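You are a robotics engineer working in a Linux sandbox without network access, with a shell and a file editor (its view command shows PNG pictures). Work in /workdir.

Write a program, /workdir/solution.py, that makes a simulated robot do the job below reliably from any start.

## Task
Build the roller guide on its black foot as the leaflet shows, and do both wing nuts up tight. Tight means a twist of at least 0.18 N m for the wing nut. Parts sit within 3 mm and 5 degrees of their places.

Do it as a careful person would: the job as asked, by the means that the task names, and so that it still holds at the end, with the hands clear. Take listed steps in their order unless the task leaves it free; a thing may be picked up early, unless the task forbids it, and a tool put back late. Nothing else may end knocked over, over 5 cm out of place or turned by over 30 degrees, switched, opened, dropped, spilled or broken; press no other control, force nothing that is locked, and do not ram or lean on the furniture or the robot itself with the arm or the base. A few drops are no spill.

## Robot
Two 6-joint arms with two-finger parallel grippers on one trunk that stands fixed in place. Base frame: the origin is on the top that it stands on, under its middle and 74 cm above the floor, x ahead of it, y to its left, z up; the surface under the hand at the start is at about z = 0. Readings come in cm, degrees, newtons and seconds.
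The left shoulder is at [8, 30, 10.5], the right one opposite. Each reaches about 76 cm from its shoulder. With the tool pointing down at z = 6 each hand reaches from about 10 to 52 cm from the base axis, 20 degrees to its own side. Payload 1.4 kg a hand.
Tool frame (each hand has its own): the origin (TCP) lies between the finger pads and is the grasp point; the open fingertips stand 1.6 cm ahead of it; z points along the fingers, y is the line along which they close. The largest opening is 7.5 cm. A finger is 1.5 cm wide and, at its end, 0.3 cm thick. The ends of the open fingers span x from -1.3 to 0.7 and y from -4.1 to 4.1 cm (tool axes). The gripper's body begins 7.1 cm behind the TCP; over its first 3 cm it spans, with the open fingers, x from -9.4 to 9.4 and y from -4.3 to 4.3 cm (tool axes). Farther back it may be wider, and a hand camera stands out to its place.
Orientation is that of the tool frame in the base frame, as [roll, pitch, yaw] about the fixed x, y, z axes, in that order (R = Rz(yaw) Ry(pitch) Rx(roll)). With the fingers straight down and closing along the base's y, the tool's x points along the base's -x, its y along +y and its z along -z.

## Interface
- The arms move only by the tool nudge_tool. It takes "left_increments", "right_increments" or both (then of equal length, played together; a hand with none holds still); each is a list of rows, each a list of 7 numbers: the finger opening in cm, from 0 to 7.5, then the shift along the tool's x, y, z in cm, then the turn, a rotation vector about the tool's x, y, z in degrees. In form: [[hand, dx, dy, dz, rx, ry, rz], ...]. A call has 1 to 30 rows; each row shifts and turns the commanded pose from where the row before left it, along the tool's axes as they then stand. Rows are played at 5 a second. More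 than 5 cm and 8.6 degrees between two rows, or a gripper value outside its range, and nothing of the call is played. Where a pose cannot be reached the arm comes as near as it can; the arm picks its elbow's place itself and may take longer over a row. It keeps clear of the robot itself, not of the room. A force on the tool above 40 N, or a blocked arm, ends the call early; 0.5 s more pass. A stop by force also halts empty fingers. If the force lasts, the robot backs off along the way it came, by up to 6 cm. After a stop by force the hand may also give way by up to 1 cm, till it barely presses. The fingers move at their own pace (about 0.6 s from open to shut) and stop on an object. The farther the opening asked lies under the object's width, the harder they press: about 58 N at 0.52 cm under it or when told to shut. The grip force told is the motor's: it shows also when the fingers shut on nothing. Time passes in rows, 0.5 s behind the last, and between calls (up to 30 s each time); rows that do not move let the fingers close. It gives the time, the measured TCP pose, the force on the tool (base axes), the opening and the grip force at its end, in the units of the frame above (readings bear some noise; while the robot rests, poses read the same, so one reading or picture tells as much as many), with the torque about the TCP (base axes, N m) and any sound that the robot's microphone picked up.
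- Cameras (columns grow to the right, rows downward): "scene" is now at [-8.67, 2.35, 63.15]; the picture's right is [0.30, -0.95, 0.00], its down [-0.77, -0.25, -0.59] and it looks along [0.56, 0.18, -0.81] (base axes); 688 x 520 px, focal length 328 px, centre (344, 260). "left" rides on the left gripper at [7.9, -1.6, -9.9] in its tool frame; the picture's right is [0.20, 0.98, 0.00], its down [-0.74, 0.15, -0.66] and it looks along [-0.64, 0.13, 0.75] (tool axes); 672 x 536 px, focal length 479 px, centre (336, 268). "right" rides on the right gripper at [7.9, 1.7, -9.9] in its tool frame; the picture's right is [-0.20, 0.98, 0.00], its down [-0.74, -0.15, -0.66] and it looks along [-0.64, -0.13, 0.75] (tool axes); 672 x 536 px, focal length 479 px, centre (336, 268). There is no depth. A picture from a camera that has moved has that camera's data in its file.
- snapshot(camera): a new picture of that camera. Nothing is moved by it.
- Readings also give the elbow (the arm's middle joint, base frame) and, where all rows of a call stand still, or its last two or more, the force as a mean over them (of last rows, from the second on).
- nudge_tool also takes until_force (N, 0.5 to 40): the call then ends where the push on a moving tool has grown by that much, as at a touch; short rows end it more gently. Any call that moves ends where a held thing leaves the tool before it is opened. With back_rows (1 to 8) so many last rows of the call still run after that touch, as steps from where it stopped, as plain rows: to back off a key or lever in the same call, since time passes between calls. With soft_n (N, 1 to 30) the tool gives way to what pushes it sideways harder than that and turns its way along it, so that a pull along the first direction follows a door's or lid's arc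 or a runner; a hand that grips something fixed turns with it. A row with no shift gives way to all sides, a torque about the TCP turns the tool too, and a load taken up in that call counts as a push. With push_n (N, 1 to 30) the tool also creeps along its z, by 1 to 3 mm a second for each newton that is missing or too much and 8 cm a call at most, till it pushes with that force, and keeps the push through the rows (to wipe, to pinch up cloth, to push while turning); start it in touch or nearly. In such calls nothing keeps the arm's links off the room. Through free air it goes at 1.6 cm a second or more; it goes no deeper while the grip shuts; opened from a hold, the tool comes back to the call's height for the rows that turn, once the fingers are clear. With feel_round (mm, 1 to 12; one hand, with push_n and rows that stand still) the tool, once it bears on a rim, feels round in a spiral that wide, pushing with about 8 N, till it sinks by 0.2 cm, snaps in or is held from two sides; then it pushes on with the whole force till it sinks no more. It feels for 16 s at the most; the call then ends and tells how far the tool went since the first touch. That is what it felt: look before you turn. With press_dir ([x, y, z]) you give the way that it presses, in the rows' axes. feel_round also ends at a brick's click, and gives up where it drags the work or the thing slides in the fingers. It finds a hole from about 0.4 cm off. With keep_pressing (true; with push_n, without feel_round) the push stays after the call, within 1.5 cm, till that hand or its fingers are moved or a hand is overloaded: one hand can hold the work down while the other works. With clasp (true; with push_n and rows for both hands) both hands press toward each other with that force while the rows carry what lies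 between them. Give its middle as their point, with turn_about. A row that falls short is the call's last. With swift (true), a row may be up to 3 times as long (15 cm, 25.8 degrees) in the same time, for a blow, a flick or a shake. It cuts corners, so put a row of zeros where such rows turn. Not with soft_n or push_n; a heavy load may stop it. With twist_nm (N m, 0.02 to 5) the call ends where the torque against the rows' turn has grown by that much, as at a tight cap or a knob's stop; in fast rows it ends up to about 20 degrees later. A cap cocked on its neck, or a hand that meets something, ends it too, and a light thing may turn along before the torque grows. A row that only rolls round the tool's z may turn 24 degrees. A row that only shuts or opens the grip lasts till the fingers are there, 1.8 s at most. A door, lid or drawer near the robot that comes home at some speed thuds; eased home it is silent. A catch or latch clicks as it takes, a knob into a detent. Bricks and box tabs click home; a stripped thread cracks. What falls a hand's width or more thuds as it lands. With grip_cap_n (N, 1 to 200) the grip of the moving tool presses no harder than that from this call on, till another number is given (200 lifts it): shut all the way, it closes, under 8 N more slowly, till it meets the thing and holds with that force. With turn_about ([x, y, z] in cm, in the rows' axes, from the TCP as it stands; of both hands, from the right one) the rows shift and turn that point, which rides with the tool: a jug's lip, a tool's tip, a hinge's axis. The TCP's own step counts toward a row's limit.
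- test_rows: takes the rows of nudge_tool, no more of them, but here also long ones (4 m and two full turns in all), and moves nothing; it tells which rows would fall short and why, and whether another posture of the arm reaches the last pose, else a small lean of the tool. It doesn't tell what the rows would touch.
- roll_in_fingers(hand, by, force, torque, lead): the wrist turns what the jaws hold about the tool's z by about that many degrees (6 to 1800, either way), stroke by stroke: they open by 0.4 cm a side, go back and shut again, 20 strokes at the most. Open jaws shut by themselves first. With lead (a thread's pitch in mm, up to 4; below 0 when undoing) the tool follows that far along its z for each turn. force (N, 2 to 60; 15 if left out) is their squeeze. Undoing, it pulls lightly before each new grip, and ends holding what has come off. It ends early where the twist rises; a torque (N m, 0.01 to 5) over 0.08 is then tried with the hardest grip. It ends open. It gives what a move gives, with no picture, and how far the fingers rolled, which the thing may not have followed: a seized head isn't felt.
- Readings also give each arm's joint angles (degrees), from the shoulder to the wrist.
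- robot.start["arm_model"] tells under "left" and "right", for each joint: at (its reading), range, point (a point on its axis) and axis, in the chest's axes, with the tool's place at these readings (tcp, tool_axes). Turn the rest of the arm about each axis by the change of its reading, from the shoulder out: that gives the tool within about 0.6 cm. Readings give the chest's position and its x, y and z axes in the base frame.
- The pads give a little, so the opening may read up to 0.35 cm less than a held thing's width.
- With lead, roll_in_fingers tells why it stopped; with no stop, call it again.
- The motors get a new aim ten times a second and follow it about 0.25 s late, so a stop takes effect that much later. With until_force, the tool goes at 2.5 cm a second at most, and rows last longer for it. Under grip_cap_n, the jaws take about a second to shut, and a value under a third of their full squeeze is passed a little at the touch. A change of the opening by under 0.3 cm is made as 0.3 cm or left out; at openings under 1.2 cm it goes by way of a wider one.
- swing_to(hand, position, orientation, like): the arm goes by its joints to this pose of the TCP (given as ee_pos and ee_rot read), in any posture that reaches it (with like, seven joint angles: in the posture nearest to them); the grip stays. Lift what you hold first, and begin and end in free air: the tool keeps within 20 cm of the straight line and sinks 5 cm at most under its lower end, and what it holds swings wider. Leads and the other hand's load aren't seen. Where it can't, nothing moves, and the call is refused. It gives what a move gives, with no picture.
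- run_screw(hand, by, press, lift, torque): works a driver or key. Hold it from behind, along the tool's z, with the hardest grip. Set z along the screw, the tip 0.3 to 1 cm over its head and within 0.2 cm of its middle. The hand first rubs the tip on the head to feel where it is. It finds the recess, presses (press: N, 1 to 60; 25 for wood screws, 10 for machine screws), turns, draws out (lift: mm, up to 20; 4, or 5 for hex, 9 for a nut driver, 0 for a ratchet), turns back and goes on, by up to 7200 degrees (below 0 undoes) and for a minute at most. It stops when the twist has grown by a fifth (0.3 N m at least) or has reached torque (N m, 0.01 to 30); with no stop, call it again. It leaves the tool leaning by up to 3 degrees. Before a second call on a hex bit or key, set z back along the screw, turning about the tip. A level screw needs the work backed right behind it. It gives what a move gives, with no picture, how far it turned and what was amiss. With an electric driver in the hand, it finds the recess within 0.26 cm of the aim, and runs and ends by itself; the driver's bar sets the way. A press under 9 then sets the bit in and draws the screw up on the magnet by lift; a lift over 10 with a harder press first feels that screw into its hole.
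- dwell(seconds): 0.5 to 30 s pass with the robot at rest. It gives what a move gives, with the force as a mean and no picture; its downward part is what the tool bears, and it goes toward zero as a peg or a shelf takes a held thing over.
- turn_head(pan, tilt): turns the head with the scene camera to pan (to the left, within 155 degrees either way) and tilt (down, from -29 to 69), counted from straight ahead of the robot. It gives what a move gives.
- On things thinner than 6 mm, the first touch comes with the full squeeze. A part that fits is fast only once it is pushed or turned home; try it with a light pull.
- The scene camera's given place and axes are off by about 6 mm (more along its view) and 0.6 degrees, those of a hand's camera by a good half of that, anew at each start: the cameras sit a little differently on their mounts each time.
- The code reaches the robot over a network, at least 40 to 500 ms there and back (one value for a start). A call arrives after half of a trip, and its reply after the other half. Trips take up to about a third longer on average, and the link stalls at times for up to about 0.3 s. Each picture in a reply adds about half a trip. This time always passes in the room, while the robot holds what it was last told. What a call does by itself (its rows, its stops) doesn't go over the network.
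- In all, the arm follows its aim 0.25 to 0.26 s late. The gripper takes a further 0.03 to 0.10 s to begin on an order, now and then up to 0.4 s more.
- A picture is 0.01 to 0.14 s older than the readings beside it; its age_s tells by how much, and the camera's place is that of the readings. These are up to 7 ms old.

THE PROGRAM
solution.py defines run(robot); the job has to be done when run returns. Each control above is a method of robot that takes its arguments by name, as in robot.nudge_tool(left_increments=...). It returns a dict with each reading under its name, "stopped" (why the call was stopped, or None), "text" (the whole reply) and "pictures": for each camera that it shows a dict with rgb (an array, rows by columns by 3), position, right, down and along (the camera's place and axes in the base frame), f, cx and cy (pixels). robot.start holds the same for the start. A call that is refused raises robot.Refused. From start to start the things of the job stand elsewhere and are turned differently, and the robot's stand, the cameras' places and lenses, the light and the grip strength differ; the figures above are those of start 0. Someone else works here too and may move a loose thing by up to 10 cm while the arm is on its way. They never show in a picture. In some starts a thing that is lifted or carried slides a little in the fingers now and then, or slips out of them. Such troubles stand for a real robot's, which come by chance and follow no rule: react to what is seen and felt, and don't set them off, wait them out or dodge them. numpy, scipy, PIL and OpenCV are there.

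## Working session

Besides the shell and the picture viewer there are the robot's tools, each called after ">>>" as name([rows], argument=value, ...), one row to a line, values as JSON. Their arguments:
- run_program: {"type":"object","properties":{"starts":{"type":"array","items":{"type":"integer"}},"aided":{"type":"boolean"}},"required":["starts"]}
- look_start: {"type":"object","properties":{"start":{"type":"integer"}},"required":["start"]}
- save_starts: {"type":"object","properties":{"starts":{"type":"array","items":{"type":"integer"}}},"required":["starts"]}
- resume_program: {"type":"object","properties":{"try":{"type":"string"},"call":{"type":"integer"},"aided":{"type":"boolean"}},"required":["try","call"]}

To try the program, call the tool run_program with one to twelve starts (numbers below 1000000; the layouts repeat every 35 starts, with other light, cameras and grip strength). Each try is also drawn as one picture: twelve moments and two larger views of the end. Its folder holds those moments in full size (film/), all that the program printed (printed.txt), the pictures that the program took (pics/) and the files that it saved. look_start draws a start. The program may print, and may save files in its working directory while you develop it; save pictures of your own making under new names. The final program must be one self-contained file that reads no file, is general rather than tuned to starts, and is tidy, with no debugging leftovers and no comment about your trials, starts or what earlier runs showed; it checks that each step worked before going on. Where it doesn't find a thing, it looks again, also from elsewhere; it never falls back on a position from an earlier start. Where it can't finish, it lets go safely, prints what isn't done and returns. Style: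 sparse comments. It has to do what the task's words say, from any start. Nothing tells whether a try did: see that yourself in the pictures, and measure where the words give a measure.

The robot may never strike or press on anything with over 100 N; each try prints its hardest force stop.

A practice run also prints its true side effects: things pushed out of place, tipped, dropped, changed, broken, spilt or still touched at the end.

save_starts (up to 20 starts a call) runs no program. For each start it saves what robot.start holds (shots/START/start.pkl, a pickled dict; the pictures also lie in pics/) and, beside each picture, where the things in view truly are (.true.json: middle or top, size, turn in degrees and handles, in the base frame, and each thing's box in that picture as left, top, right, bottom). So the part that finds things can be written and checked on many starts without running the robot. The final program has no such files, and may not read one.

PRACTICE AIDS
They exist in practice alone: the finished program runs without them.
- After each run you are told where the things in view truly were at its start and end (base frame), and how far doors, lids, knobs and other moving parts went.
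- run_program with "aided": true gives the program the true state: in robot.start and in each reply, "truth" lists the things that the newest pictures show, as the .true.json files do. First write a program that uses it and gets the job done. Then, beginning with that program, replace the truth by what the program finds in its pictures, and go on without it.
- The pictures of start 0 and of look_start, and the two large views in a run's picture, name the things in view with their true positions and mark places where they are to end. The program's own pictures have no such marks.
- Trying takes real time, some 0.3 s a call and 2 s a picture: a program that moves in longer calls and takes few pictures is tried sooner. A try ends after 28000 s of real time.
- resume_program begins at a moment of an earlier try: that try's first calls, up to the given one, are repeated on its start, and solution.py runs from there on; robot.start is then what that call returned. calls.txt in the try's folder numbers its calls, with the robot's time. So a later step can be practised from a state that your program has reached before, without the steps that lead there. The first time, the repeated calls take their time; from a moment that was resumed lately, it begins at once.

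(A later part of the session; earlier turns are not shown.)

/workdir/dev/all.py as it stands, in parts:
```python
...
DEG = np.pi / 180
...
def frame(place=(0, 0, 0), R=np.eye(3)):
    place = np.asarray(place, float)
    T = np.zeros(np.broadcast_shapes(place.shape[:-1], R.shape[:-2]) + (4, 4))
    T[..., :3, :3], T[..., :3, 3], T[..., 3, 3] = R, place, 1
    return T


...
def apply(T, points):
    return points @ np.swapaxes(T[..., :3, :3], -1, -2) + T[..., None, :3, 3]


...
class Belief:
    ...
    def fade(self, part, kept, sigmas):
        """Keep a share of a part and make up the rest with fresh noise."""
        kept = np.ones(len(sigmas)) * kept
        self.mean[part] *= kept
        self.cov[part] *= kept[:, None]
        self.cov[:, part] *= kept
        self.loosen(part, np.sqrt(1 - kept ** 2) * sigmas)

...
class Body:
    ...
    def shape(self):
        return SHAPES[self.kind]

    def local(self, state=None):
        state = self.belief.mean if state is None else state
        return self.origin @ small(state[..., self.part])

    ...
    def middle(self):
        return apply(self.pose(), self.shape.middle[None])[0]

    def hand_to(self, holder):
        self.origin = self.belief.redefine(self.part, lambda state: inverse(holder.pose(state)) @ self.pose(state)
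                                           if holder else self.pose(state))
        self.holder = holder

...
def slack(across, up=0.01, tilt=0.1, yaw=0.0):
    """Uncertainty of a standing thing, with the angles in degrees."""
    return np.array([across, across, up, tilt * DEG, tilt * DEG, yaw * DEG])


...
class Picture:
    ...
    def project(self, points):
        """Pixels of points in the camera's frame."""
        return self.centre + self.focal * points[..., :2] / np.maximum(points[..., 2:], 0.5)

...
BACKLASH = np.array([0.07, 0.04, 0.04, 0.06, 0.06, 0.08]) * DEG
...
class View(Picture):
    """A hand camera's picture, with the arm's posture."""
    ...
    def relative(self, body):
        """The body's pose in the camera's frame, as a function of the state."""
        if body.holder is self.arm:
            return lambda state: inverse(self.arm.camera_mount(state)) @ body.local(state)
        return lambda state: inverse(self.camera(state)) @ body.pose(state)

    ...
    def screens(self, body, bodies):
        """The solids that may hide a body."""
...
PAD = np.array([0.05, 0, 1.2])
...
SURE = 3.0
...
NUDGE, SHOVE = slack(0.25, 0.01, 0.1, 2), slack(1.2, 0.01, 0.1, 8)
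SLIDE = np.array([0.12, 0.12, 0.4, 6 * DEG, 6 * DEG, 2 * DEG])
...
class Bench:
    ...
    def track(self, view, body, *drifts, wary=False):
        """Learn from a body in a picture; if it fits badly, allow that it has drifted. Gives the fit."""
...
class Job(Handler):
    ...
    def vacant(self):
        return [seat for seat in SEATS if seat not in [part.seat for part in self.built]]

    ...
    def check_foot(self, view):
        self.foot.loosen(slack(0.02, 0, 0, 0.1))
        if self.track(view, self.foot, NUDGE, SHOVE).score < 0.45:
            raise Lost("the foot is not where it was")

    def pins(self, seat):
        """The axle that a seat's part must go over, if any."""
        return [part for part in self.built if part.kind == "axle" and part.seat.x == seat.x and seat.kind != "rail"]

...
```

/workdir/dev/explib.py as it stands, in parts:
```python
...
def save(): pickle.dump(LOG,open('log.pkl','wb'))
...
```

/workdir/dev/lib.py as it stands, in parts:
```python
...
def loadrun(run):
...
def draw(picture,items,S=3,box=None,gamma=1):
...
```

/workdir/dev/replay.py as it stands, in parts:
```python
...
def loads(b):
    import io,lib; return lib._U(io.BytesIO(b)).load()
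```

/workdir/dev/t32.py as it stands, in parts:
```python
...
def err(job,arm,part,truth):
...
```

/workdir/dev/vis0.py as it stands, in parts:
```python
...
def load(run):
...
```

```bash
cd /workdir/dev; cat > t33.py <<'E'
from t32 import *
def views(rec,k):
    return [dict(l['data'],rgb=rgb(l['file'])) for l in rec['looks'][:k]]
def evaluate(rec,variant,datas):
    job,part,transfer=loads(rec['state']); arm=transfer.arm
    part.hand_to(arm); arm.load=part
    pinched=apply(part.local()@transfer.grasp,PAD[None])[0]
    part.origin=frame(-pinched[1]*Y)@part.origin
    variant['start'](job,part,arm)
    seat=job.vacant()[0]
    sc=[]
    for k,(l,data) in enumerate(zip(rec['looks'],datas)):
        v=View(data,arm,l['opening'])
        job.belief.fade(arm.lash,np.exp(-np.abs(v.q-arm.q)/(3*DEG)),BACKLASH); arm.q=v.q
        sc.append(variant['load'](job,part,arm,v,k))
        if k==0:
            for pin in job.pins(seat): pin.loosen(slack(0.01,0,0.8))
        else:
            job.check_foot(v)
            for pin in job.pins(seat): job.track(v,pin)
    return np.r_[err(job,arm,part,l['truth']),sc]
def recs(kinds):
  for f in sorted(glob.glob('/tmp/ins_*.pkl')):
    for rec in pickle.load(open(f,'rb')):
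        ls=rec['looks']
        if len(ls)>=4 and ls[2]['caller']=='check' and rec['kind'] in kinds and not (f.endswith('33.pkl') and rec['n']==212):
            rec['looks']=[dict(l,state=None) for l in ls[:3]]; rec['name']=f[12:-4]
            yield rec
def loosen(s): return lambda job,part,arm: part.loosen(s)
V={'none':dict(start=loosen(np.zeros(6)),load=lambda job,part,arm,v,k:0),
   'now':dict(start=loosen([0.1,0.1,0.05,2*DEG,2*DEG,0]),load=lambda job,part,arm,v,k:job.track(v,part,SLIDE,wary=True).score),
   'tight':dict(start=loosen([0.04,0.04,0.03,.7*DEG,.7*DEG,0]),load=lambda job,part,arm,v,k:job.track(v,part).score),
   'once':dict(start=loosen([0.04,0.04,0.03,.7*DEG,.7*DEG,0]),load=lambda job,part,arm,v,k:job.track(v,part).score if k==0 else 0),
}
def main(V,kinds,verbose=True):
    rows={}
    for rec in recs(kinds):
        d=views(rec,3); es={}
        for n,v in V.items():
            try: es[n]=evaluate(rec,v,d)
            except Setback: continue
            rows.setdefault((rec['kind'],n),[]).append(es[n])
        if verbose: print('%-9s %3d %-6s'%(rec['name'],rec['n'],rec['kind']),' | '.join('%5.1f %4.1f %4.1f t%.0f/%.1f %.2f'%(*e[:5],e[5]) for e in es.values()),flush=True)
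    for k,v in sorted(rows.items()): v=np.array(v); print(k,len(v),'mean',v[:,:3].mean(0).round(2),'rms',np.sqrt((v[:,:3]**2).mean(0)).round(2),'tilt',np.sqrt(((v[:,3]-v[:,4])**2).mean()).round(1))
if __name__=='__main__': main(V,sys.argv[1].split(','))
E
export OMP_NUM_THREADS=1 OPENBLAS_NUM_THREADS=1; python t33.py washer > /tmp/a.txt 2>&1 & python t33.py axle > /tmp/b.txt 2>&1; wait; cat /tmp/a.txt /tmp/b.txt
```

```text
_start0   106 washer   1.2 -0.5 -1.0 t2/3.0 0.00 |  -0.5 -0.3 -0.5 t2/0.2 0.98 |   1.5  0.1 -1.9 t2/3.8 0.70 |   1.4 -0.1 -1.5 t2/3.9 0.70
_start0   130 washer   2.7 -0.8 -0.6 t4/3.8 0.00 |   3.6 -0.2 -1.5 t4/0.2 0.91 |   2.7 -0.5 -1.1 t4/2.7 0.91 |   2.5 -0.5 -1.0 t4/3.0 0.91
_start10  133 washer   1.2  0.1 -1.7 t5/5.8 0.00 |   1.9  0.2 -1.7 t5/0.4 0.91 |   0.6  0.5 -1.6 t5/6.7 0.71 |   0.9  0.5 -1.7 t5/6.2 0.71
_start10  165 washer   1.9  0.4 -1.8 t2/2.8 0.00 |   0.6  0.4 -1.2 t2/0.3 0.94 |   1.8  0.5 -2.0 t2/3.3 0.87 |   1.7  0.6 -2.0 t2/3.1 0.87
_start10  183 washer   1.3  0.7 -2.5 t3/4.5 0.00 |   0.5  0.8 -2.0 t3/0.3 0.93 |   1.3  1.2 -2.4 t3/4.7 0.83 |   1.2  1.1 -2.4 t3/4.4 0.83
_start15   86 washer   2.8  0.0 -1.6 t2/2.6 0.00 |   0.8  0.4 -1.1 t2/0.4 0.95 |   3.1  0.7 -2.6 t2/4.8 0.68 |   2.8  0.7 -2.3 t2/3.8 0.68
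_start15  104 washer   3.0 -0.6 -1.1 t5/5.6 0.00 |   3.0  0.1 -1.3 t5/0.1 0.90 |   2.7 -0.2 -1.5 t5/4.7 0.84 |   2.7 -0.1 -1.5 t5/5.0 0.84
_start15  132 washer   3.0 -0.3 -1.7 t4/5.1 0.00 |   4.0  0.4 -2.7 t4/0.3 0.92 |   2.9  0.1 -1.9 t4/3.3 0.86 |   2.8  0.2 -1.9 t4/4.2 0.86
_start17   92 washer   0.7  1.0 -1.3 t1/1.1 0.00 |  -0.6  0.5  0.5 t1/0.3 0.94 |   0.1  0.7 -0.5 t1/0.4 0.83 |   0.4  0.9 -0.9 t1/0.4 0.83
_start17  112 washer   1.0  0.8 -0.8 t2/3.0 0.00 |   1.0  0.7  0.6 t2/5.7 0.97 |   0.8  0.6 -0.3 t2/1.6 0.88 |   1.0  0.6 -0.5 t2/1.9 0.88
_start17  134 washer   0.9  0.2 -1.8 t3/4.0 0.00 |   0.8  0.0 -1.2 t3/0.7 0.95 |   0.8  0.0 -1.1 t3/2.0 0.79 |   1.0  0.2 -1.4 t3/2.7 0.79
_start2   142 washer   1.7  0.3 -1.3 t4/6.2 0.00 |   3.4  0.5 -2.5 t4/0.4 0.92 |   1.2  0.7 -1.2 t4/6.9 0.69 |   1.2  0.6 -1.2 t4/6.6 0.69
_start2   229 washer   1.3  0.4 -1.2 t2/2.8 0.00 |  -0.0  0.3 -0.7 t2/0.3 0.94 |   1.1  0.7 -1.3 t2/3.8 0.80 |   1.0  0.7 -1.3 t2/3.3 0.80
_start2   250 washer   1.8 -0.5 -1.8 t2/5.0 0.00 |   0.8 -0.5 -1.4 t2/0.3 0.92 |   1.7  0.0 -1.9 t2/5.0 0.82 |   1.5 -0.1 -1.8 t2/4.7 0.82
_start21  104 washer   0.8  0.8 -0.1 t3/2.5 0.00 |   0.2  0.8 -0.3 t3/0.6 0.92 |   1.1  1.2 -0.4 t3/4.3 0.83 |   1.0  1.1 -0.2 t3/3.4 0.83
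_start21  125 washer   0.0 -0.2  0.3 t2/2.3 0.00 |  -0.8 -0.2  0.4 t2/0.4 0.92 |   0.4  0.2  0.1 t2/4.2 0.74 |   0.4  0.1  0.2 t2/3.5 0.74
_start21  144 washer   0.3 -0.4 -0.1 t2/3.2 0.00 |  -0.3 -0.3 -0.2 t2/0.7 0.97 |   0.2  0.1 -0.3 t2/4.1 0.79 |   0.1  0.0 -0.2 t2/3.8 0.79
_start28  114 washer  -0.1 -0.0 -0.0 t1/0.7 0.00 |  -1.0 -0.0  0.5 t1/0.2 0.96 |  -0.8 -0.0  0.4 t1/0.4 0.92 |  -0.5  0.0  0.2 t1/0.3 0.92
_start28  138 washer  -0.2 -0.4 -0.2 t2/3.1 0.00 |  -0.9 -0.5  1.0 t2/0.4 0.98 |  -0.8 -0.5  0.8 t2/2.0 0.94 |  -0.3 -0.3  0.2 t2/2.9 0.94
_start28  158 washer  -0.2 -0.6 -0.1 t2/2.5 0.00 |  -0.9 -0.6  0.6 t2/0.2 0.96 |  -0.7 -0.5  0.5 t2/0.8 0.91 |  -0.4 -0.4  0.1 t2/1.3 0.91
_start3    87 washer   1.6 -0.4 -1.7 t3/3.7 0.00 |  -0.0  0.1 -1.0 t3/0.4 0.90 |   1.5  0.1 -2.0 t3/3.7 0.70 |   1.5  0.0 -1.9 t3/3.5 0.70
_start3   108 washer   1.7  0.4 -1.6 t2/2.0 0.00 |  -0.1  0.8 -1.3 t2/0.2 0.94 |   1.6  0.9 -2.4 t2/3.0 0.73 |   1.4  0.9 -2.1 t2/2.8 0.73
_start3   131 washer   2.1  0.1 -1.8 t2/2.6 0.00 |   0.5  0.5 -1.3 t2/0.2 0.94 |   1.9  0.7 -2.2 t2/3.3 0.84 |   1.8  0.6 -2.1 t2/3.0 0.84
_start32  136 washer   2.5 -0.4 -1.2 t2/2.7 0.00 |   0.3 -0.4 -0.4 t2/0.4 0.92 |   2.8 -0.1 -1.8 t2/4.1 0.81 |   2.7 -0.1 -1.5 t2/4.1 0.81
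_start32  159 washer  -0.7  0.3  0.3 t2/2.8 0.00 |  -0.8  0.2  0.9 t2/0.5 0.97 |  -0.7  0.2  0.8 t2/0.7 0.90 |  -0.5  0.4  0.7 t2/1.5 0.90
_start32  186 washer   0.1  0.4 -0.4 t1/1.4 0.00 |  -0.6  0.2  0.0 t1/0.3 0.98 |  -0.3  0.3 -0.1 t1/0.5 0.97 |  -0.1  0.3 -0.3 t1/0.7 0.97
_start33  107 washer   0.4  0.3 -1.4 t2/5.6 0.00 |  -1.2  0.7  0.6 t2/1.1 0.92 |   0.0  0.8 -1.0 t2/3.0 0.71 |   0.2  0.8 -1.3 t2/4.3 0.71
_start33  128 washer   2.4 -0.3 -0.3 t2/2.5 0.00 |   0.2  0.3  0.4 t2/0.3 0.92 |   2.5  0.5 -0.9 t2/3.6 0.76 |   2.4  0.4 -0.7 t2/3.5 0.76
_start33  148 washer   2.2  0.1 -1.3 t2/4.5 0.00 |  -1.2  0.5  0.7 t2/1.0 0.92 |   2.8  0.9 -1.6 t2/4.8 0.69 |   2.7  0.6 -1.5 t2/4.9 0.69
_start4    86 washer   1.2  0.6  0.4 t2/2.4 0.00 |  -0.2  0.7  0.5 t2/0.2 0.97 |   1.0  1.0 -0.2 t2/3.6 0.77 |   0.9  1.0 -0.0 t2/3.1 0.77
_start4   104 washer   1.4 -0.0 -1.6 t3/3.1 0.00 |   0.2  0.3 -1.4 t3/0.2 0.95 |   1.2  0.4 -2.0 t3/3.9 0.86 |   1.1  0.4 -1.9 t3/3.7 0.86
_start4   122 washer   2.7 -0.4 -1.9 t3/3.2 0.00 |   1.3  0.1 -1.7 t3/0.4 0.92 |   2.3 -0.1 -2.2 t3/3.8 0.77 |   2.3 -0.2 -2.2 t3/3.3 0.77
_start9    94 washer   1.0 -0.1 -0.8 t2/2.5 0.00 |   1.6 -0.2 -0.8 t2/0.5 0.97 |   0.6 -0.2 -0.6 t2/3.7 0.77 |   0.8 -0.2 -0.8 t2/3.3 0.77
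_start9   113 washer   0.6  0.3 -0.5 t3/1.9 0.00 |   0.3  0.0 -0.3 t3/0.3 0.95 |   0.3 -0.0 -0.3 t3/1.0 0.91 |   0.4 -0.0 -0.4 t3/1.3 0.91
_start9   132 washer   0.9 -0.1 -1.6 t3/3.1 0.00 |   0.6 -0.4 -0.9 t3/0.1 0.93 |   1.1  0.0 -1.3 t3/3.3 0.80 |   1.2  0.0 -1.4 t3/3.1 0.80
('washer', 'none') 35 mean [ 1.29  0.04 -1.02] rms [1.63 0.44 1.27] tilt 1.2
('washer', 'now') 35 mean [ 0.47  0.17 -0.59] rms [1.41 0.45 1.15] tilt 2.4
('washer', 'once') 35 mean [ 1.18  0.31 -1.11] rms [1.54 0.53 1.39] tilt 1.4
('washer', 'tight') 35 mean [ 1.15  0.32 -1.09] rms [1.61 0.56 1.45] tilt 1.6
_start0    29 axle   
_start0    60 axle     0.3  0.2 -1.1 t2/1.4 0.00 |   1.8  0.4 -1.1 t2/0.9 0.99 |   1.7  0.4 -1.0 t2/0.8 0.99 |   1.5  0.3 -1.0 t2/0.7 0.99
_start0    85 axle     2.4 -0.6 -0.9 t1/1.5 0.00 |   0.9 -0.5  0.2 t1/1.1 0.99 |   1.2 -0.5  0.2 t1/1.4 0.98 |   1.5 -0.4  0.1 t1/1.4 0.98
_start10   30 axle     1.5  0.2 -1.6 t1/0.9 0.00 |   0.7  0.4 -1.3 t1/0.4 0.93 |   0.8  0.4 -1.4 t1/0.4 0.92 |   1.1  0.4 -1.6 t1/0.6 0.92
_start10   53 axle     2.6  0.5 -1.4 t0/0.4 0.00 |   1.9  0.8 -1.5 t0/0.7 0.93 |   1.8  0.8 -1.5 t0/0.7 0.93 |   1.9  0.8 -1.5 t0/0.6 0.93
_start10  102 axle     4.2  0.1 -1.6 t2/1.8 0.00 |   3.2  0.4 -1.6 t2/0.5 0.98 |   2.8  0.3 -1.3 t2/0.3 0.96 |   2.9  0.4 -1.4 t2/0.3 0.96
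_start15   29 axle     0.3 -0.1  0.1 t1/0.4 0.00 |  -0.2  0.1 -0.1 t1/0.4 0.83 |  -0.2  0.1 -0.1 t1/0.4 0.83 |  -0.1  0.1 -0.1 t1/0.1 0.83
_start15   46 axle     0.8  0.3  0.2 t1/0.4 0.00 |   0.2  0.6  0.1 t1/0.1 0.76 |   0.3  0.6  0.0 t1/0.3 0.76 |   0.3  0.5  0.0 t1/0.6 0.76
_start15   66 axle     1.9 -0.1 -0.3 t0/0.6 0.00 |   1.0  0.2 -0.4 t0/0.2 0.95 |   1.1  0.2 -0.5 t0/0.3 0.95 |   1.1  0.2 -0.5 t0/0.3 0.95
_start17   30 axle    -0.9  0.4  0.3 t1/1.2 0.00 |  -0.4 -0.0  0.3 t1/0.3 0.87 |  -0.4 -0.0  0.2 t1/0.4 0.86 |  -0.4 -0.0  0.2 t1/0.6 0.86
_start17   48 axle     0.6  0.6  0.1 t1/1.1 0.00 |   0.9  0.3  0.1 t1/0.9 0.98 |   0.9  0.3  0.1 t1/0.9 0.98 |   0.9  0.3  0.1 t1/0.9 0.98
_start17   68 axle     0.8 -0.2 -0.2 t1/0.6 0.00 |   1.0 -0.4 -0.1 t1/0.6 0.97 |   1.0 -0.4 -0.1 t1/0.6 0.97 |   1.0 -0.4 -0.1 t1/0.6 0.97
_start2    29 axle    -1.1 -0.2 -0.2 t1/0.6 0.00 |  -1.0 -0.2 -0.1 t1/0.4 0.91 |  -1.0 -0.2 -0.2 t1/0.4 0.90 |  -0.8 -0.2 -0.3 t1/0.1 0.90
_start2    65 axle    -0.1  0.4  0.8 t1/0.4 0.00 |  -0.7  0.1  0.5 t1/0.1 0.84 |  -0.7  0.1  0.5 t1/0.1 0.81 |  -0.8  0.1  0.6 t1/0.1 0.81
_start2    89 axle     0.1  0.2 -0.4 t1/0.9 0.00 |  -0.5 -0.0 -0.4 t1/0.5 0.91 |  -0.4  0.0 -0.5 t1/0.5 0.91 |  -0.3  0.1 -0.5 t1/0.5 0.91
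_start21   25 axle    -0.6 -0.0 -0.2 t1/0.8 0.00 |  -0.4  0.2 -0.5 t1/0.3 0.93 |  -0.4  0.2 -0.5 t1/0.4 0.92 |  -0.4  0.2 -0.4 t1/0.4 0.92
_start21   66 axle    -0.2 -0.0  0.5 t1/0.6 0.00 |  -0.3  0.0  0.3 t1/0.5 0.94 |  -0.3  0.0  0.3 t1/0.4 0.94 |  -0.4  0.0  0.4 t1/0.5 0.94
_start21   86 axle    -0.6  0.4 -0.1 t1/0.6 0.00 |  -0.3  0.4  0.0 t1/0.3 0.95 |  -0.3  0.4  0.0 t1/0.3 0.95 |  -0.3  0.4  0.0 t1/0.6 0.95
_start28   33 axle     1.4 -0.3 -0.5 t1/0.7 0.00 |   1.4  0.1 -1.0 t1/0.6 0.96 |   1.4  0.1 -1.0 t1/0.6 0.96 |   1.3  0.1 -0.9 t1/0.5 0.96
_start28   62 axle     3.6 -0.7 -1.2 t0/0.6 0.00 |   2.4 -0.2 -0.9 t0/0.6 0.98 |   2.4 -0.2 -1.0 t0/0.3 0.97 |   2.6 -0.2 -1.0 t0/0.4 0.97
_start28   85 axle     3.3 -0.1  0.4 t1/0.7 0.00 |   1.7  0.2  0.2 t1/3.1 0.99 |   1.7  0.3  0.1 t1/1.0 0.95 |   2.1  0.3 -0.0 t1/1.1 0.95
_start3    31 axle    -0.4 -0.3  0.0 t1/0.8 0.00 |   0.1 -0.0 -1.1 t1/0.6 0.88 |  -0.3 -0.1 -0.2 t1/0.8 0.88 |  -0.3 -0.1  0.0 t1/1.1 0.88
_start3    50 axle     0.0  0.5  0.4 t1/0.7 0.00 |  -0.4  0.7  0.1 t1/0.5 0.76 |  -0.4  0.7  0.2 t1/0.5 0.76 |  -0.5  0.7  0.3 t1/0.5 0.76
_start3    68 axle    -0.5 -0.3 -0.6 t1/0.8 0.00 |  -0.9  0.1 -0.6 t1/0.4 0.94 |  -0.8  0.1 -0.6 t1/0.4 0.93 |  -0.8  0.1 -0.7 t1/0.6 0.93
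_start32   29 axle     4.6 -0.0 -1.3 t1/0.5 0.00 |   3.2  0.6 -1.3 t1/0.2 0.95 |   3.6  0.6 -1.4 t1/0.5 0.95 |   3.9  0.7 -1.5 t1/0.5 0.95
_start32   53 axle   
_start32  100 axle     0.8 -0.1 -2.0 t1/0.4 0.00 |   2.4  0.3 -0.9 t1/0.5 0.97 |   2.1  0.3 -0.9 t1/0.5 0.96 |   2.1  0.2 -1.0 t1/0.5 0.96
_start33   29 axle     5.5  0.1 -2.4 t1/1.6 0.00 |   1.9  0.7 -1.0 t1/0.4 0.96 |   5.1  1.1 -2.5 t1/1.0 0.95 |   5.2  1.1 -2.5 t1/1.3 0.95
_start33   65 axle     2.6 -0.0 -1.3 t0/1.1 0.00 |   1.7  0.6 -1.1 t0/0.7 0.99 |   1.8  0.6 -1.1 t0/0.9 0.99 |   1.8  0.6 -1.1 t0/0.9 0.99
_start33   88 axle     3.4  0.0 -0.1 t1/0.9 0.00 |   0.4  0.5 -0.2 t1/0.2 0.99 |   0.7  0.5 -0.2 t1/0.7 0.99 |   0.7  0.5 -0.1 t1/0.9 0.99
_start4    31 axle     0.7 -0.1  0.4 t1/0.2 0.00 |   0.0  0.0  0.1 t1/0.1 0.94 |   0.1 -0.0  0.1 t1/0.1 0.94 |   0.1 -0.0  0.2 t1/0.1 0.94
_start4    49 axle     0.4  0.1 -0.1 t1/0.5 0.00 |  -0.5  0.2 -0.4 t1/0.3 0.95 |  -0.5  0.3 -0.4 t1/0.4 0.95 |  -0.5  0.3 -0.4 t1/0.3 0.95
_start4    68 axle     0.7 -0.2  0.1 t1/1.0 0.00 |   0.1 -0.0  0.0 t1/0.2 0.94 |   0.2  0.0 -0.1 t1/0.3 0.94 |   0.3 -0.0 -0.1 t1/0.4 0.94
_start9    29 axle    -0.7  0.2  0.2 t1/1.1 0.00 |  -0.8 -0.0  0.3 t1/0.5 0.95 |  -0.5  0.0  0.1 t1/0.7 0.94 |  -0.5  0.1  0.1 t1/0.9 0.94
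_start9    53 axle     0.1  0.5 -0.5 t1/0.2 0.00 |   0.3  0.2 -0.7 t1/0.1 0.97 |   0.2  0.2 -0.6 t1/0.1 0.97 |   0.2  0.2 -0.6 t1/0.1 0.97
_start9    73 axle    -0.8 -0.1  0.2 t1/1.1 0.00 |  -0.5 -0.4  0.3 t1/0.6 0.93 |  -0.4 -0.4  0.2 t1/0.6 0.93 |  -0.4 -0.4  0.1 t1/0.7 0.93
('axle', 'none') 34 mean [ 1.08  0.04 -0.42] rms [2.03 0.31 0.89] tilt 0.5
('axle', 'now') 34 mean [ 0.59  0.18 -0.41] rms [1.31 0.37 0.73] tilt 0.8
('axle', 'once') 34 mean [ 0.77  0.2  -0.45] rms [1.61 0.39 0.82] tilt 0.6
('axle', 'tight') 34 mean [ 0.71  0.2  -0.45] rms [1.54 0.4  0.8 ] tilt 0.7
```

```bash
cd /workdir/dev; cat > t34.py <<'E'
from t33 import *
import t33
RUNS={}
def graspview(rec):
    run='/workdir/runs/022'+rec['name']
    if run not in RUNS: RUNS.clear(); RUNS[run]=loadrun(run)
    L,P=RUNS[run]; d=next(p for p in P if p['n']==rec['n']-1)
    return dict(d,rgb=rgb(d['file'])),d['rd'][d['hand']+'_width']
def evaluate(rec,variant,datas):
    job,part,transfer=loads(rec['state']); arm=transfer.arm
    hs=0
    if variant.get('holder') and part.holder:
        data,op=graspview(rec); v=View(data,arm,op)
        f=job.track(v,part.holder,NUDGE); hs=f.score
        if variant['holder']>1:
            for b in job.bodies:
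                if b.holder is part.holder and b is not part and b.trust>=SURE: job.track(v,b)
    part.hand_to(arm); arm.load=part
    pinched=apply(part.local()@transfer.grasp,PAD[None])[0]
    part.origin=frame(-pinched[1]*Y)@part.origin
    variant['start'](job,part,arm)
    seat=job.vacant()[0]
    sc=[]
    for k,(l,data) in enumerate(zip(rec['looks'],datas)):
        v=View(data,arm,l['opening'])
        job.belief.fade(arm.lash,np.exp(-np.abs(v.q-arm.q)/(3*DEG)),BACKLASH); arm.q=v.q
        sc.append(variant['load'](job,part,arm,v,k))
        if k==0:
            for pin in job.pins(seat): pin.loosen(slack(0.01,0,0.8))
        else:
            job.check_foot(v)
            for pin in job.pins(seat): job.track(v,pin)
    return np.r_[err(job,arm,part,l['truth']),hs]
t33.evaluate=evaluate
if __name__=='__main__': main({'none':V['none'],'holder':dict(V['none'],holder=1),'holder+once':dict(V['once'],holder=1)},sys.argv[1].split(','))
E
export OMP_NUM_THREADS=1 OPENBLAS_NUM_THREADS=1; python t34.py washer > /tmp/a.txt 2>&1 & python t34.py axle > /tmp/b.txt 2>&1; wait; cat /tmp/a.txt /tmp/b.txt | awk 'NR%2==0 || /mean/'
```

```text
_start0   130 washer   2.7 -0.8 -0.6 t4/3.8 0.00 |   2.1 -0.7 -0.3 t4/3.9 0.86 |   2.1 -0.5 -0.5 t4/2.8 0.86
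_start10  165 washer   1.9  0.4 -1.8 t2/2.8 0.00 |   1.6  0.4 -1.7 t2/2.8 0.86 |   1.6  0.6 -1.8 t2/3.2 0.86
_start15   86 washer   2.8  0.0 -1.6 t2/2.6 0.00 |   2.6  0.0 -1.3 t2/2.4 0.95 |   2.6  0.7 -1.8 t2/3.8 0.95
_start15  132 washer   3.0 -0.3 -1.7 t4/5.1 0.00 |   2.7 -0.3 -1.6 t4/5.1 0.81 |   2.7  0.2 -1.7 t4/4.1 0.81
_start17  112 washer   1.0  0.8 -0.8 t2/3.0 0.00 |   0.9  0.8 -0.9 t2/2.9 0.88 |   1.0  0.7 -0.6 t2/1.9 0.88
_start2   142 washer   1.7  0.3 -1.3 t4/6.2 0.00 |   1.6  0.3 -1.4 t4/6.1 0.85 |   1.3  0.6 -1.4 t4/6.6 0.85
_start2   250 washer   1.8 -0.5 -1.8 t2/5.0 0.00 |   1.4 -0.4 -1.6 t2/5.0 0.88 |   1.3 -0.1 -1.6 t2/4.7 0.88
_start21  125 washer   0.0 -0.2  0.3 t2/2.3 0.00 |  -0.0 -0.2  0.2 t2/2.4 0.75 |  -0.4 -0.4  0.1 t2/1.8 0.75
_start28  114 washer  -0.1 -0.0 -0.0 t1/0.7 0.00 |   0.4 -0.0 -0.4 t1/0.7 0.78 |   0.0  0.1 -0.2 t1/0.3 0.78
_start28  158 washer  -0.2 -0.6 -0.1 t2/2.5 0.00 |   0.3 -0.6 -0.7 t2/2.6 0.82 |   0.3 -0.3 -0.4 t2/1.4 0.82
_start3   108 washer   1.7  0.4 -1.6 t2/2.0 0.00 |   1.3  0.4 -1.3 t2/1.9 0.87 |   1.2  0.8 -1.7 t2/2.8 0.87
_start32  136 washer   2.5 -0.4 -1.2 t2/2.7 0.00 |  -1.5 -0.4 -1.4 t2/2.6 0.71 |   0.5 -0.3 -0.6 t2/1.6 0.71
_start32  186 washer   0.1  0.4 -0.4 t1/1.4 0.00 |   1.2  0.3 -1.5 t1/1.5 0.78 |   1.4  0.5 -1.2 t1/0.7 0.78
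_start33  128 washer   2.4 -0.3 -0.3 t2/2.5 0.00 |   1.9 -0.3  0.0 t2/2.5 0.82 |   1.9  0.4 -0.3 t2/3.5 0.82
_start4    86 washer   1.2  0.6  0.4 t2/2.4 0.00 |   2.3  0.6  0.0 t2/2.2 0.84 |   2.0  0.9 -0.8 t2/3.7 0.84
_start4   122 washer   2.7 -0.4 -1.9 t3/3.2 0.00 |   2.6 -0.4 -2.0 t3/3.3 0.78 |   2.3 -0.2 -2.2 t3/3.3 0.78
_start9   113 washer   0.6  0.3 -0.5 t3/1.9 0.00 |   1.9  0.3 -0.7 t3/2.2 0.80 |   1.8  0.8 -1.0 t3/3.7 0.80
('washer', 'holder') 35 mean [ 1.3   0.05 -1.13] rms [1.67 0.44 1.3 ] tilt 1.2
('washer', 'holder+once') 35 mean [ 1.2   0.3  -1.17] rms [1.43 0.55 1.34] tilt 1.2
('washer', 'none') 35 mean [ 1.29  0.04 -1.02] rms [1.63 0.44 1.27] tilt 1.2
_start0    60 axle     0.3  0.2 -1.1 t2/1.4 0.00 |   1.5  0.2 -1.0 t2/1.5 0.76 |   1.8  0.3 -1.0 t2/1.1 0.76
_start10   30 axle     1.5  0.2 -1.6 t1/0.9 0.00 |   1.5  0.2 -1.6 t1/1.0 0.72 |   1.2  0.5 -1.6 t1/0.6 0.72
_start10  102 axle     4.2  0.1 -1.6 t2/1.8 0.00 |   4.8  0.1 -1.9 t2/1.9 0.88 |   3.5  0.4 -1.8 t2/0.1 0.88
_start15   46 axle     0.8  0.3  0.2 t1/0.4 0.00 |   0.6  0.3  0.4 t1/0.2 0.64 |   0.2  0.5  0.2 t1/0.5 0.64
_start17   30 axle    -0.9  0.4  0.3 t1/1.2 0.00 |   0.2  0.4 -0.3 t1/0.9 0.70 |   0.3  0.1 -0.3 t1/0.9 0.70
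_start17   68 axle     0.8 -0.2 -0.2 t1/0.6 0.00 |   1.4 -0.1 -0.6 t1/0.5 0.87 |   1.5 -0.3 -0.6 t1/0.9 0.87
_start2    65 axle    -0.1  0.4  0.8 t1/0.4 0.00 |   0.2  0.4  0.7 t1/0.3 0.58 |  -0.6  0.2  0.4 t1/0.2 0.58
_start21   25 axle    -0.6 -0.0 -0.2 t1/0.8 0.00 |  -0.6 -0.0 -0.3 t1/1.0 0.72 |  -0.5  0.2 -0.4 t1/0.4 0.72
_start21   86 axle    -0.6  0.4 -0.1 t1/0.6 0.00 |  -0.6  0.5 -0.1 t1/0.7 0.60 |  -0.3  0.4  0.0 t1/0.6 0.60
_start28   62 axle     3.6 -0.7 -1.2 t0/0.6 0.00 |   3.0 -0.7 -1.3 t0/0.5 0.79 |   2.5 -0.2 -1.0 t0/0.4 0.79
_start3    31 axle    -0.4 -0.3  0.0 t1/0.8 0.00 |  -0.2 -0.4 -0.4 t1/1.1 0.69 |   0.0 -0.1 -0.4 t1/1.3 0.69
_start3    68 axle    -0.5 -0.3 -0.6 t1/0.8 0.00 |  -0.2 -0.3 -1.0 t1/0.8 0.70 |  -0.4  0.2 -1.1 t1/0.8 0.70
_start32   53 axle   
_start33   29 axle     5.5  0.1 -2.4 t1/1.6 0.00 |   5.0  0.1 -1.8 t1/1.7 0.70 |   3.3  0.8 -1.2 t1/2.4 0.70
_start33   88 axle     3.4  0.0 -0.1 t1/0.9 0.00 |   3.3  0.1 -0.1 t1/0.8 0.88 |   0.7  0.5 -0.1 t1/0.8 0.88
_start4    49 axle     0.4  0.1 -0.1 t1/0.5 0.00 |   0.7  0.1 -0.5 t1/0.4 0.55 |  -0.1  0.3 -0.8 t1/0.4 0.55
_start9    29 axle    -0.7  0.2  0.2 t1/1.1 0.00 |  -0.8  0.2  0.0 t1/1.1 0.73 |  -0.5  0.1  0.1 t1/0.9 0.73
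_start9    73 axle    -0.8 -0.1  0.2 t1/1.1 0.00 |   0.4 -0.1 -0.5 t1/0.8 0.67 |   0.2 -0.3 -0.5 t1/1.0 0.67
('axle', 'holder') 35 mean [ 1.18  0.02 -0.67] rms [2.16 0.32 1.24] tilt 0.5
('axle', 'holder+once') 35 mean [ 0.69  0.11 -0.67] rms [1.84 0.74 1.03] tilt 0.7
('axle', 'none') 34 mean [ 1.08  0.04 -0.42] rms [2.03 0.31 0.89] tilt 0.5
```

```bash
cd /workdir/dev; cat > t35.py <<'E'
from t34 import *
ims=[]
want={('_start15',86),('_start15',132),('_start2',142),('_start28',114)}
for rec in recs(['washer']):
    if (rec['name'],rec['n']) not in want: continue
    job,part,transfer=loads(rec['state']); arm=transfer.arm
    data,op=graspview(rec); v=View(data,arm,op)
    print([ (t['centre'],t['size']) for t in rec['looks'][0]['truth'] if 'washer' in t['name']])
    rel=v.relative(part)(job.belief.mean); c=v.project(rel[:3,3])
    a=draw(v,[(part.shape,rel,v.screens(part,job.bodies))],S=4,box=np.r_[c-52,c+52].round())
    part.hand_to(arm); arm.load=part
    pinched=apply(part.local()@transfer.grasp,PAD[None])[0]
    part.origin=frame(-pinched[1]*Y)@part.origin
    l=rec['looks'][0]; v=View(dict(l['data'],rgb=rgb(l['file'])),arm,l['opening'])
    rel=v.relative(part)(job.belief.mean); c=v.project(rel[:3,3]); print(pinched,part.local()[:3,3])
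    b=draw(v,[(part.shape,rel,v.screens(part,job.bodies))],S=4,box=np.r_[c-52,c+52].round())
    ims.append(np.vstack([a,b]))
Image.fromarray(np.hstack(ims)).save('/workdir/v.png')
E
python t35.py
```

```text
[([26.9, 52.5, 1.9], [2.4, 2.4, 0.3]), ([26.4, 47.5, 1.9], [2.4, 2.4, 0.3]), ([26.0, 42.5, 5.8], [2.4, 2.4, 0.3])]
[-0.134  0.059  1.156] [-0.134  0.     1.156]
[([26.9, 52.5, 5.7], [2.4, 2.4, 0.3])]
[-0.105  0.005  1.093] [-0.105  0.     1.093]
[([31.4, 42.8, 1.9], [2.4, 2.4, 0.3]), ([29.0, 38.5, 1.9], [2.4, 2.4, 0.3]), ([26.5, 34.2, 5.9], [2.4, 2.4, 0.3])]
[-0.196 -0.087  1.105] [-0.196  0.     1.105]
[([58.7, 41.0, 1.9], [2.4, 2.4, 0.3]), ([54.3, 38.6, 1.9], [2.4, 2.4, 0.3]), ([49.8, 36.3, 5.5], [2.4, 2.4, 0.3])]
[0.197 0.015 1.239] [ 0.197 -0.     1.239]
```

View /workdir/v.png

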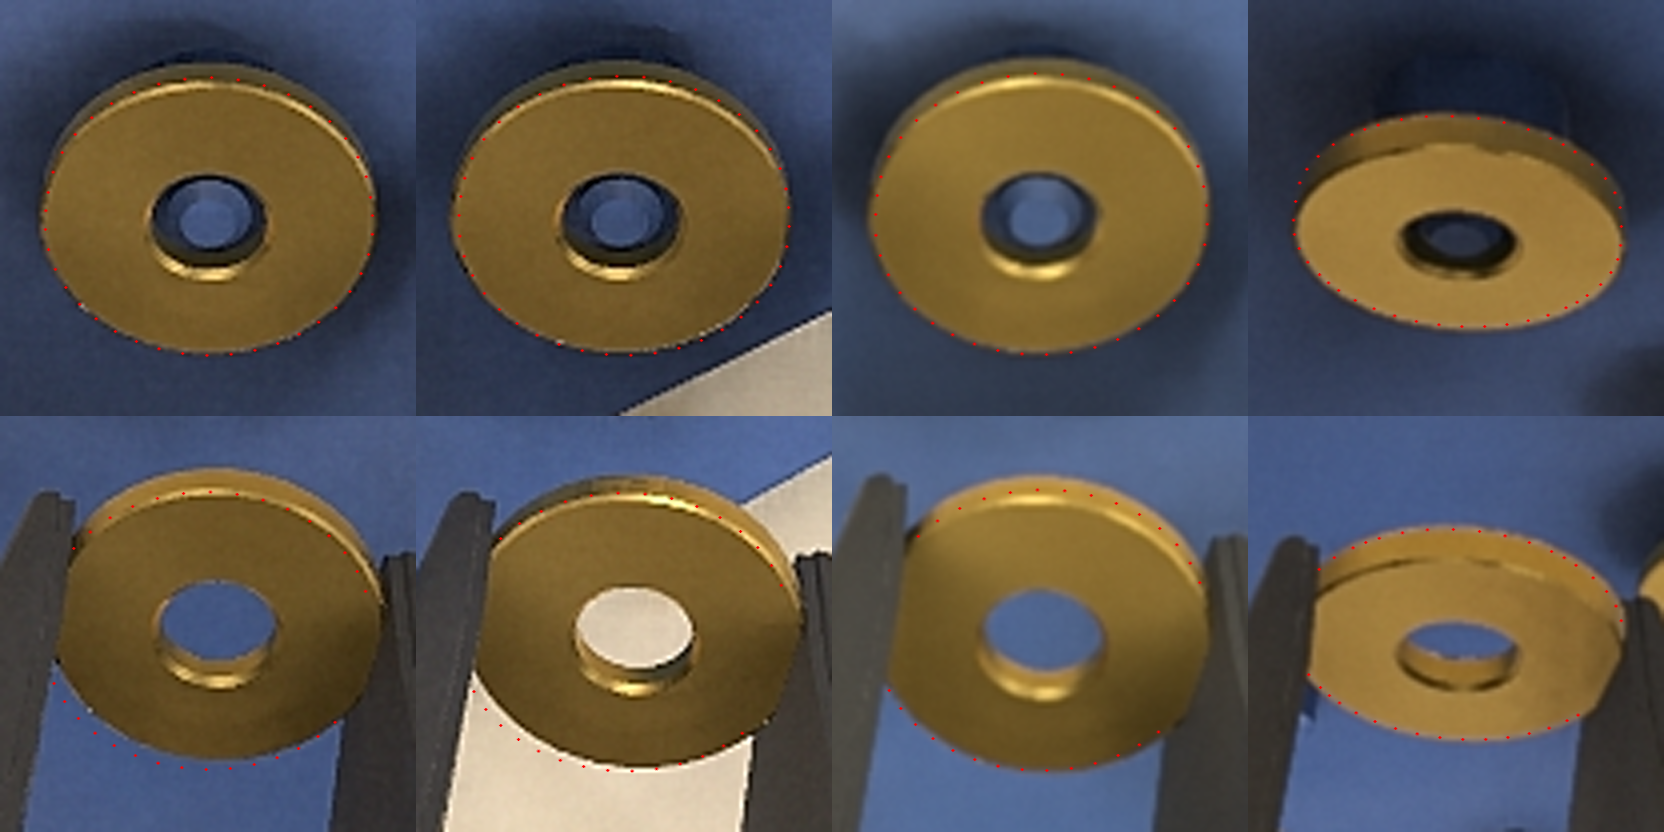

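```bash
cd /workdir/dev; cat > t35.py <<'E'
from t34 import *
ims=[]
want={('_start33',29),('_start32',29),('_start10',102),('_start28',62),('_start10',239),('_start32',232),('_start10',334)}
for rec in recs(['axle','bush','spacer']):
    if (rec['name'],rec['n']) not in want: continue
    job,part,transfer=loads(rec['state']); arm=transfer.arm
    data,op=graspview(rec); v=View(data,arm,op)
    rel=v.relative(part)(job.belief.mean); c=v.project(apply(rel,part.shape.middle[None])[0]); B=np.array([38,110])
    a=draw(v,[(part.shape,rel,v.screens(part,job.bodies))],S=3,box=np.r_[c.round()-B,c.round()+B])
    part.hand_to(arm); arm.load=part
    pinched=apply(part.local()@transfer.grasp,PAD[None])[0]
    part.origin=frame(-pinched[1]*Y)@part.origin
    l=rec['looks'][0]; v=View(dict(l['data'],rgb=rgb(l['file'])),arm,l['opening'])
    rel=v.relative(part)(job.belief.mean); c=v.project(apply(rel,part.shape.middle[None])[0]); print(rec['name'],rec['n'],pinched,part.local()[:3,3])
    b=draw(v,[(part.shape,rel,v.screens(part,job.bodies))],S=3,box=np.r_[c.round()-B,c.round()+B])
    ims.append(np.vstack([a,b]))
Image.fromarray(np.hstack(ims)).save('/workdir/v.png')
E
python t35.py
```

```text
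_start10 102 [-0.419  0.062  0.72 ] [0.802 0.007 4.213]
_start10 239 [-0.208 -0.     0.93 ] [0.011 0.001 2.211]
_start10 334 [-0.089  0.037  1.106] [ 0.586 -0.009  2.556]
_start28 62 [-0.07  -0.001  1.134] [2.906 0.005 4.097]
_start32 29 [-0.13  -0.04   1.327] [ 2.411 -0.005  4.351]
_start32 232 [-0.342 -0.165  0.763] [ 0.296 -0.015  1.896]
_start33 29 [ 0.192 -0.033  1.198] [3.167 0.017 4.163]
```

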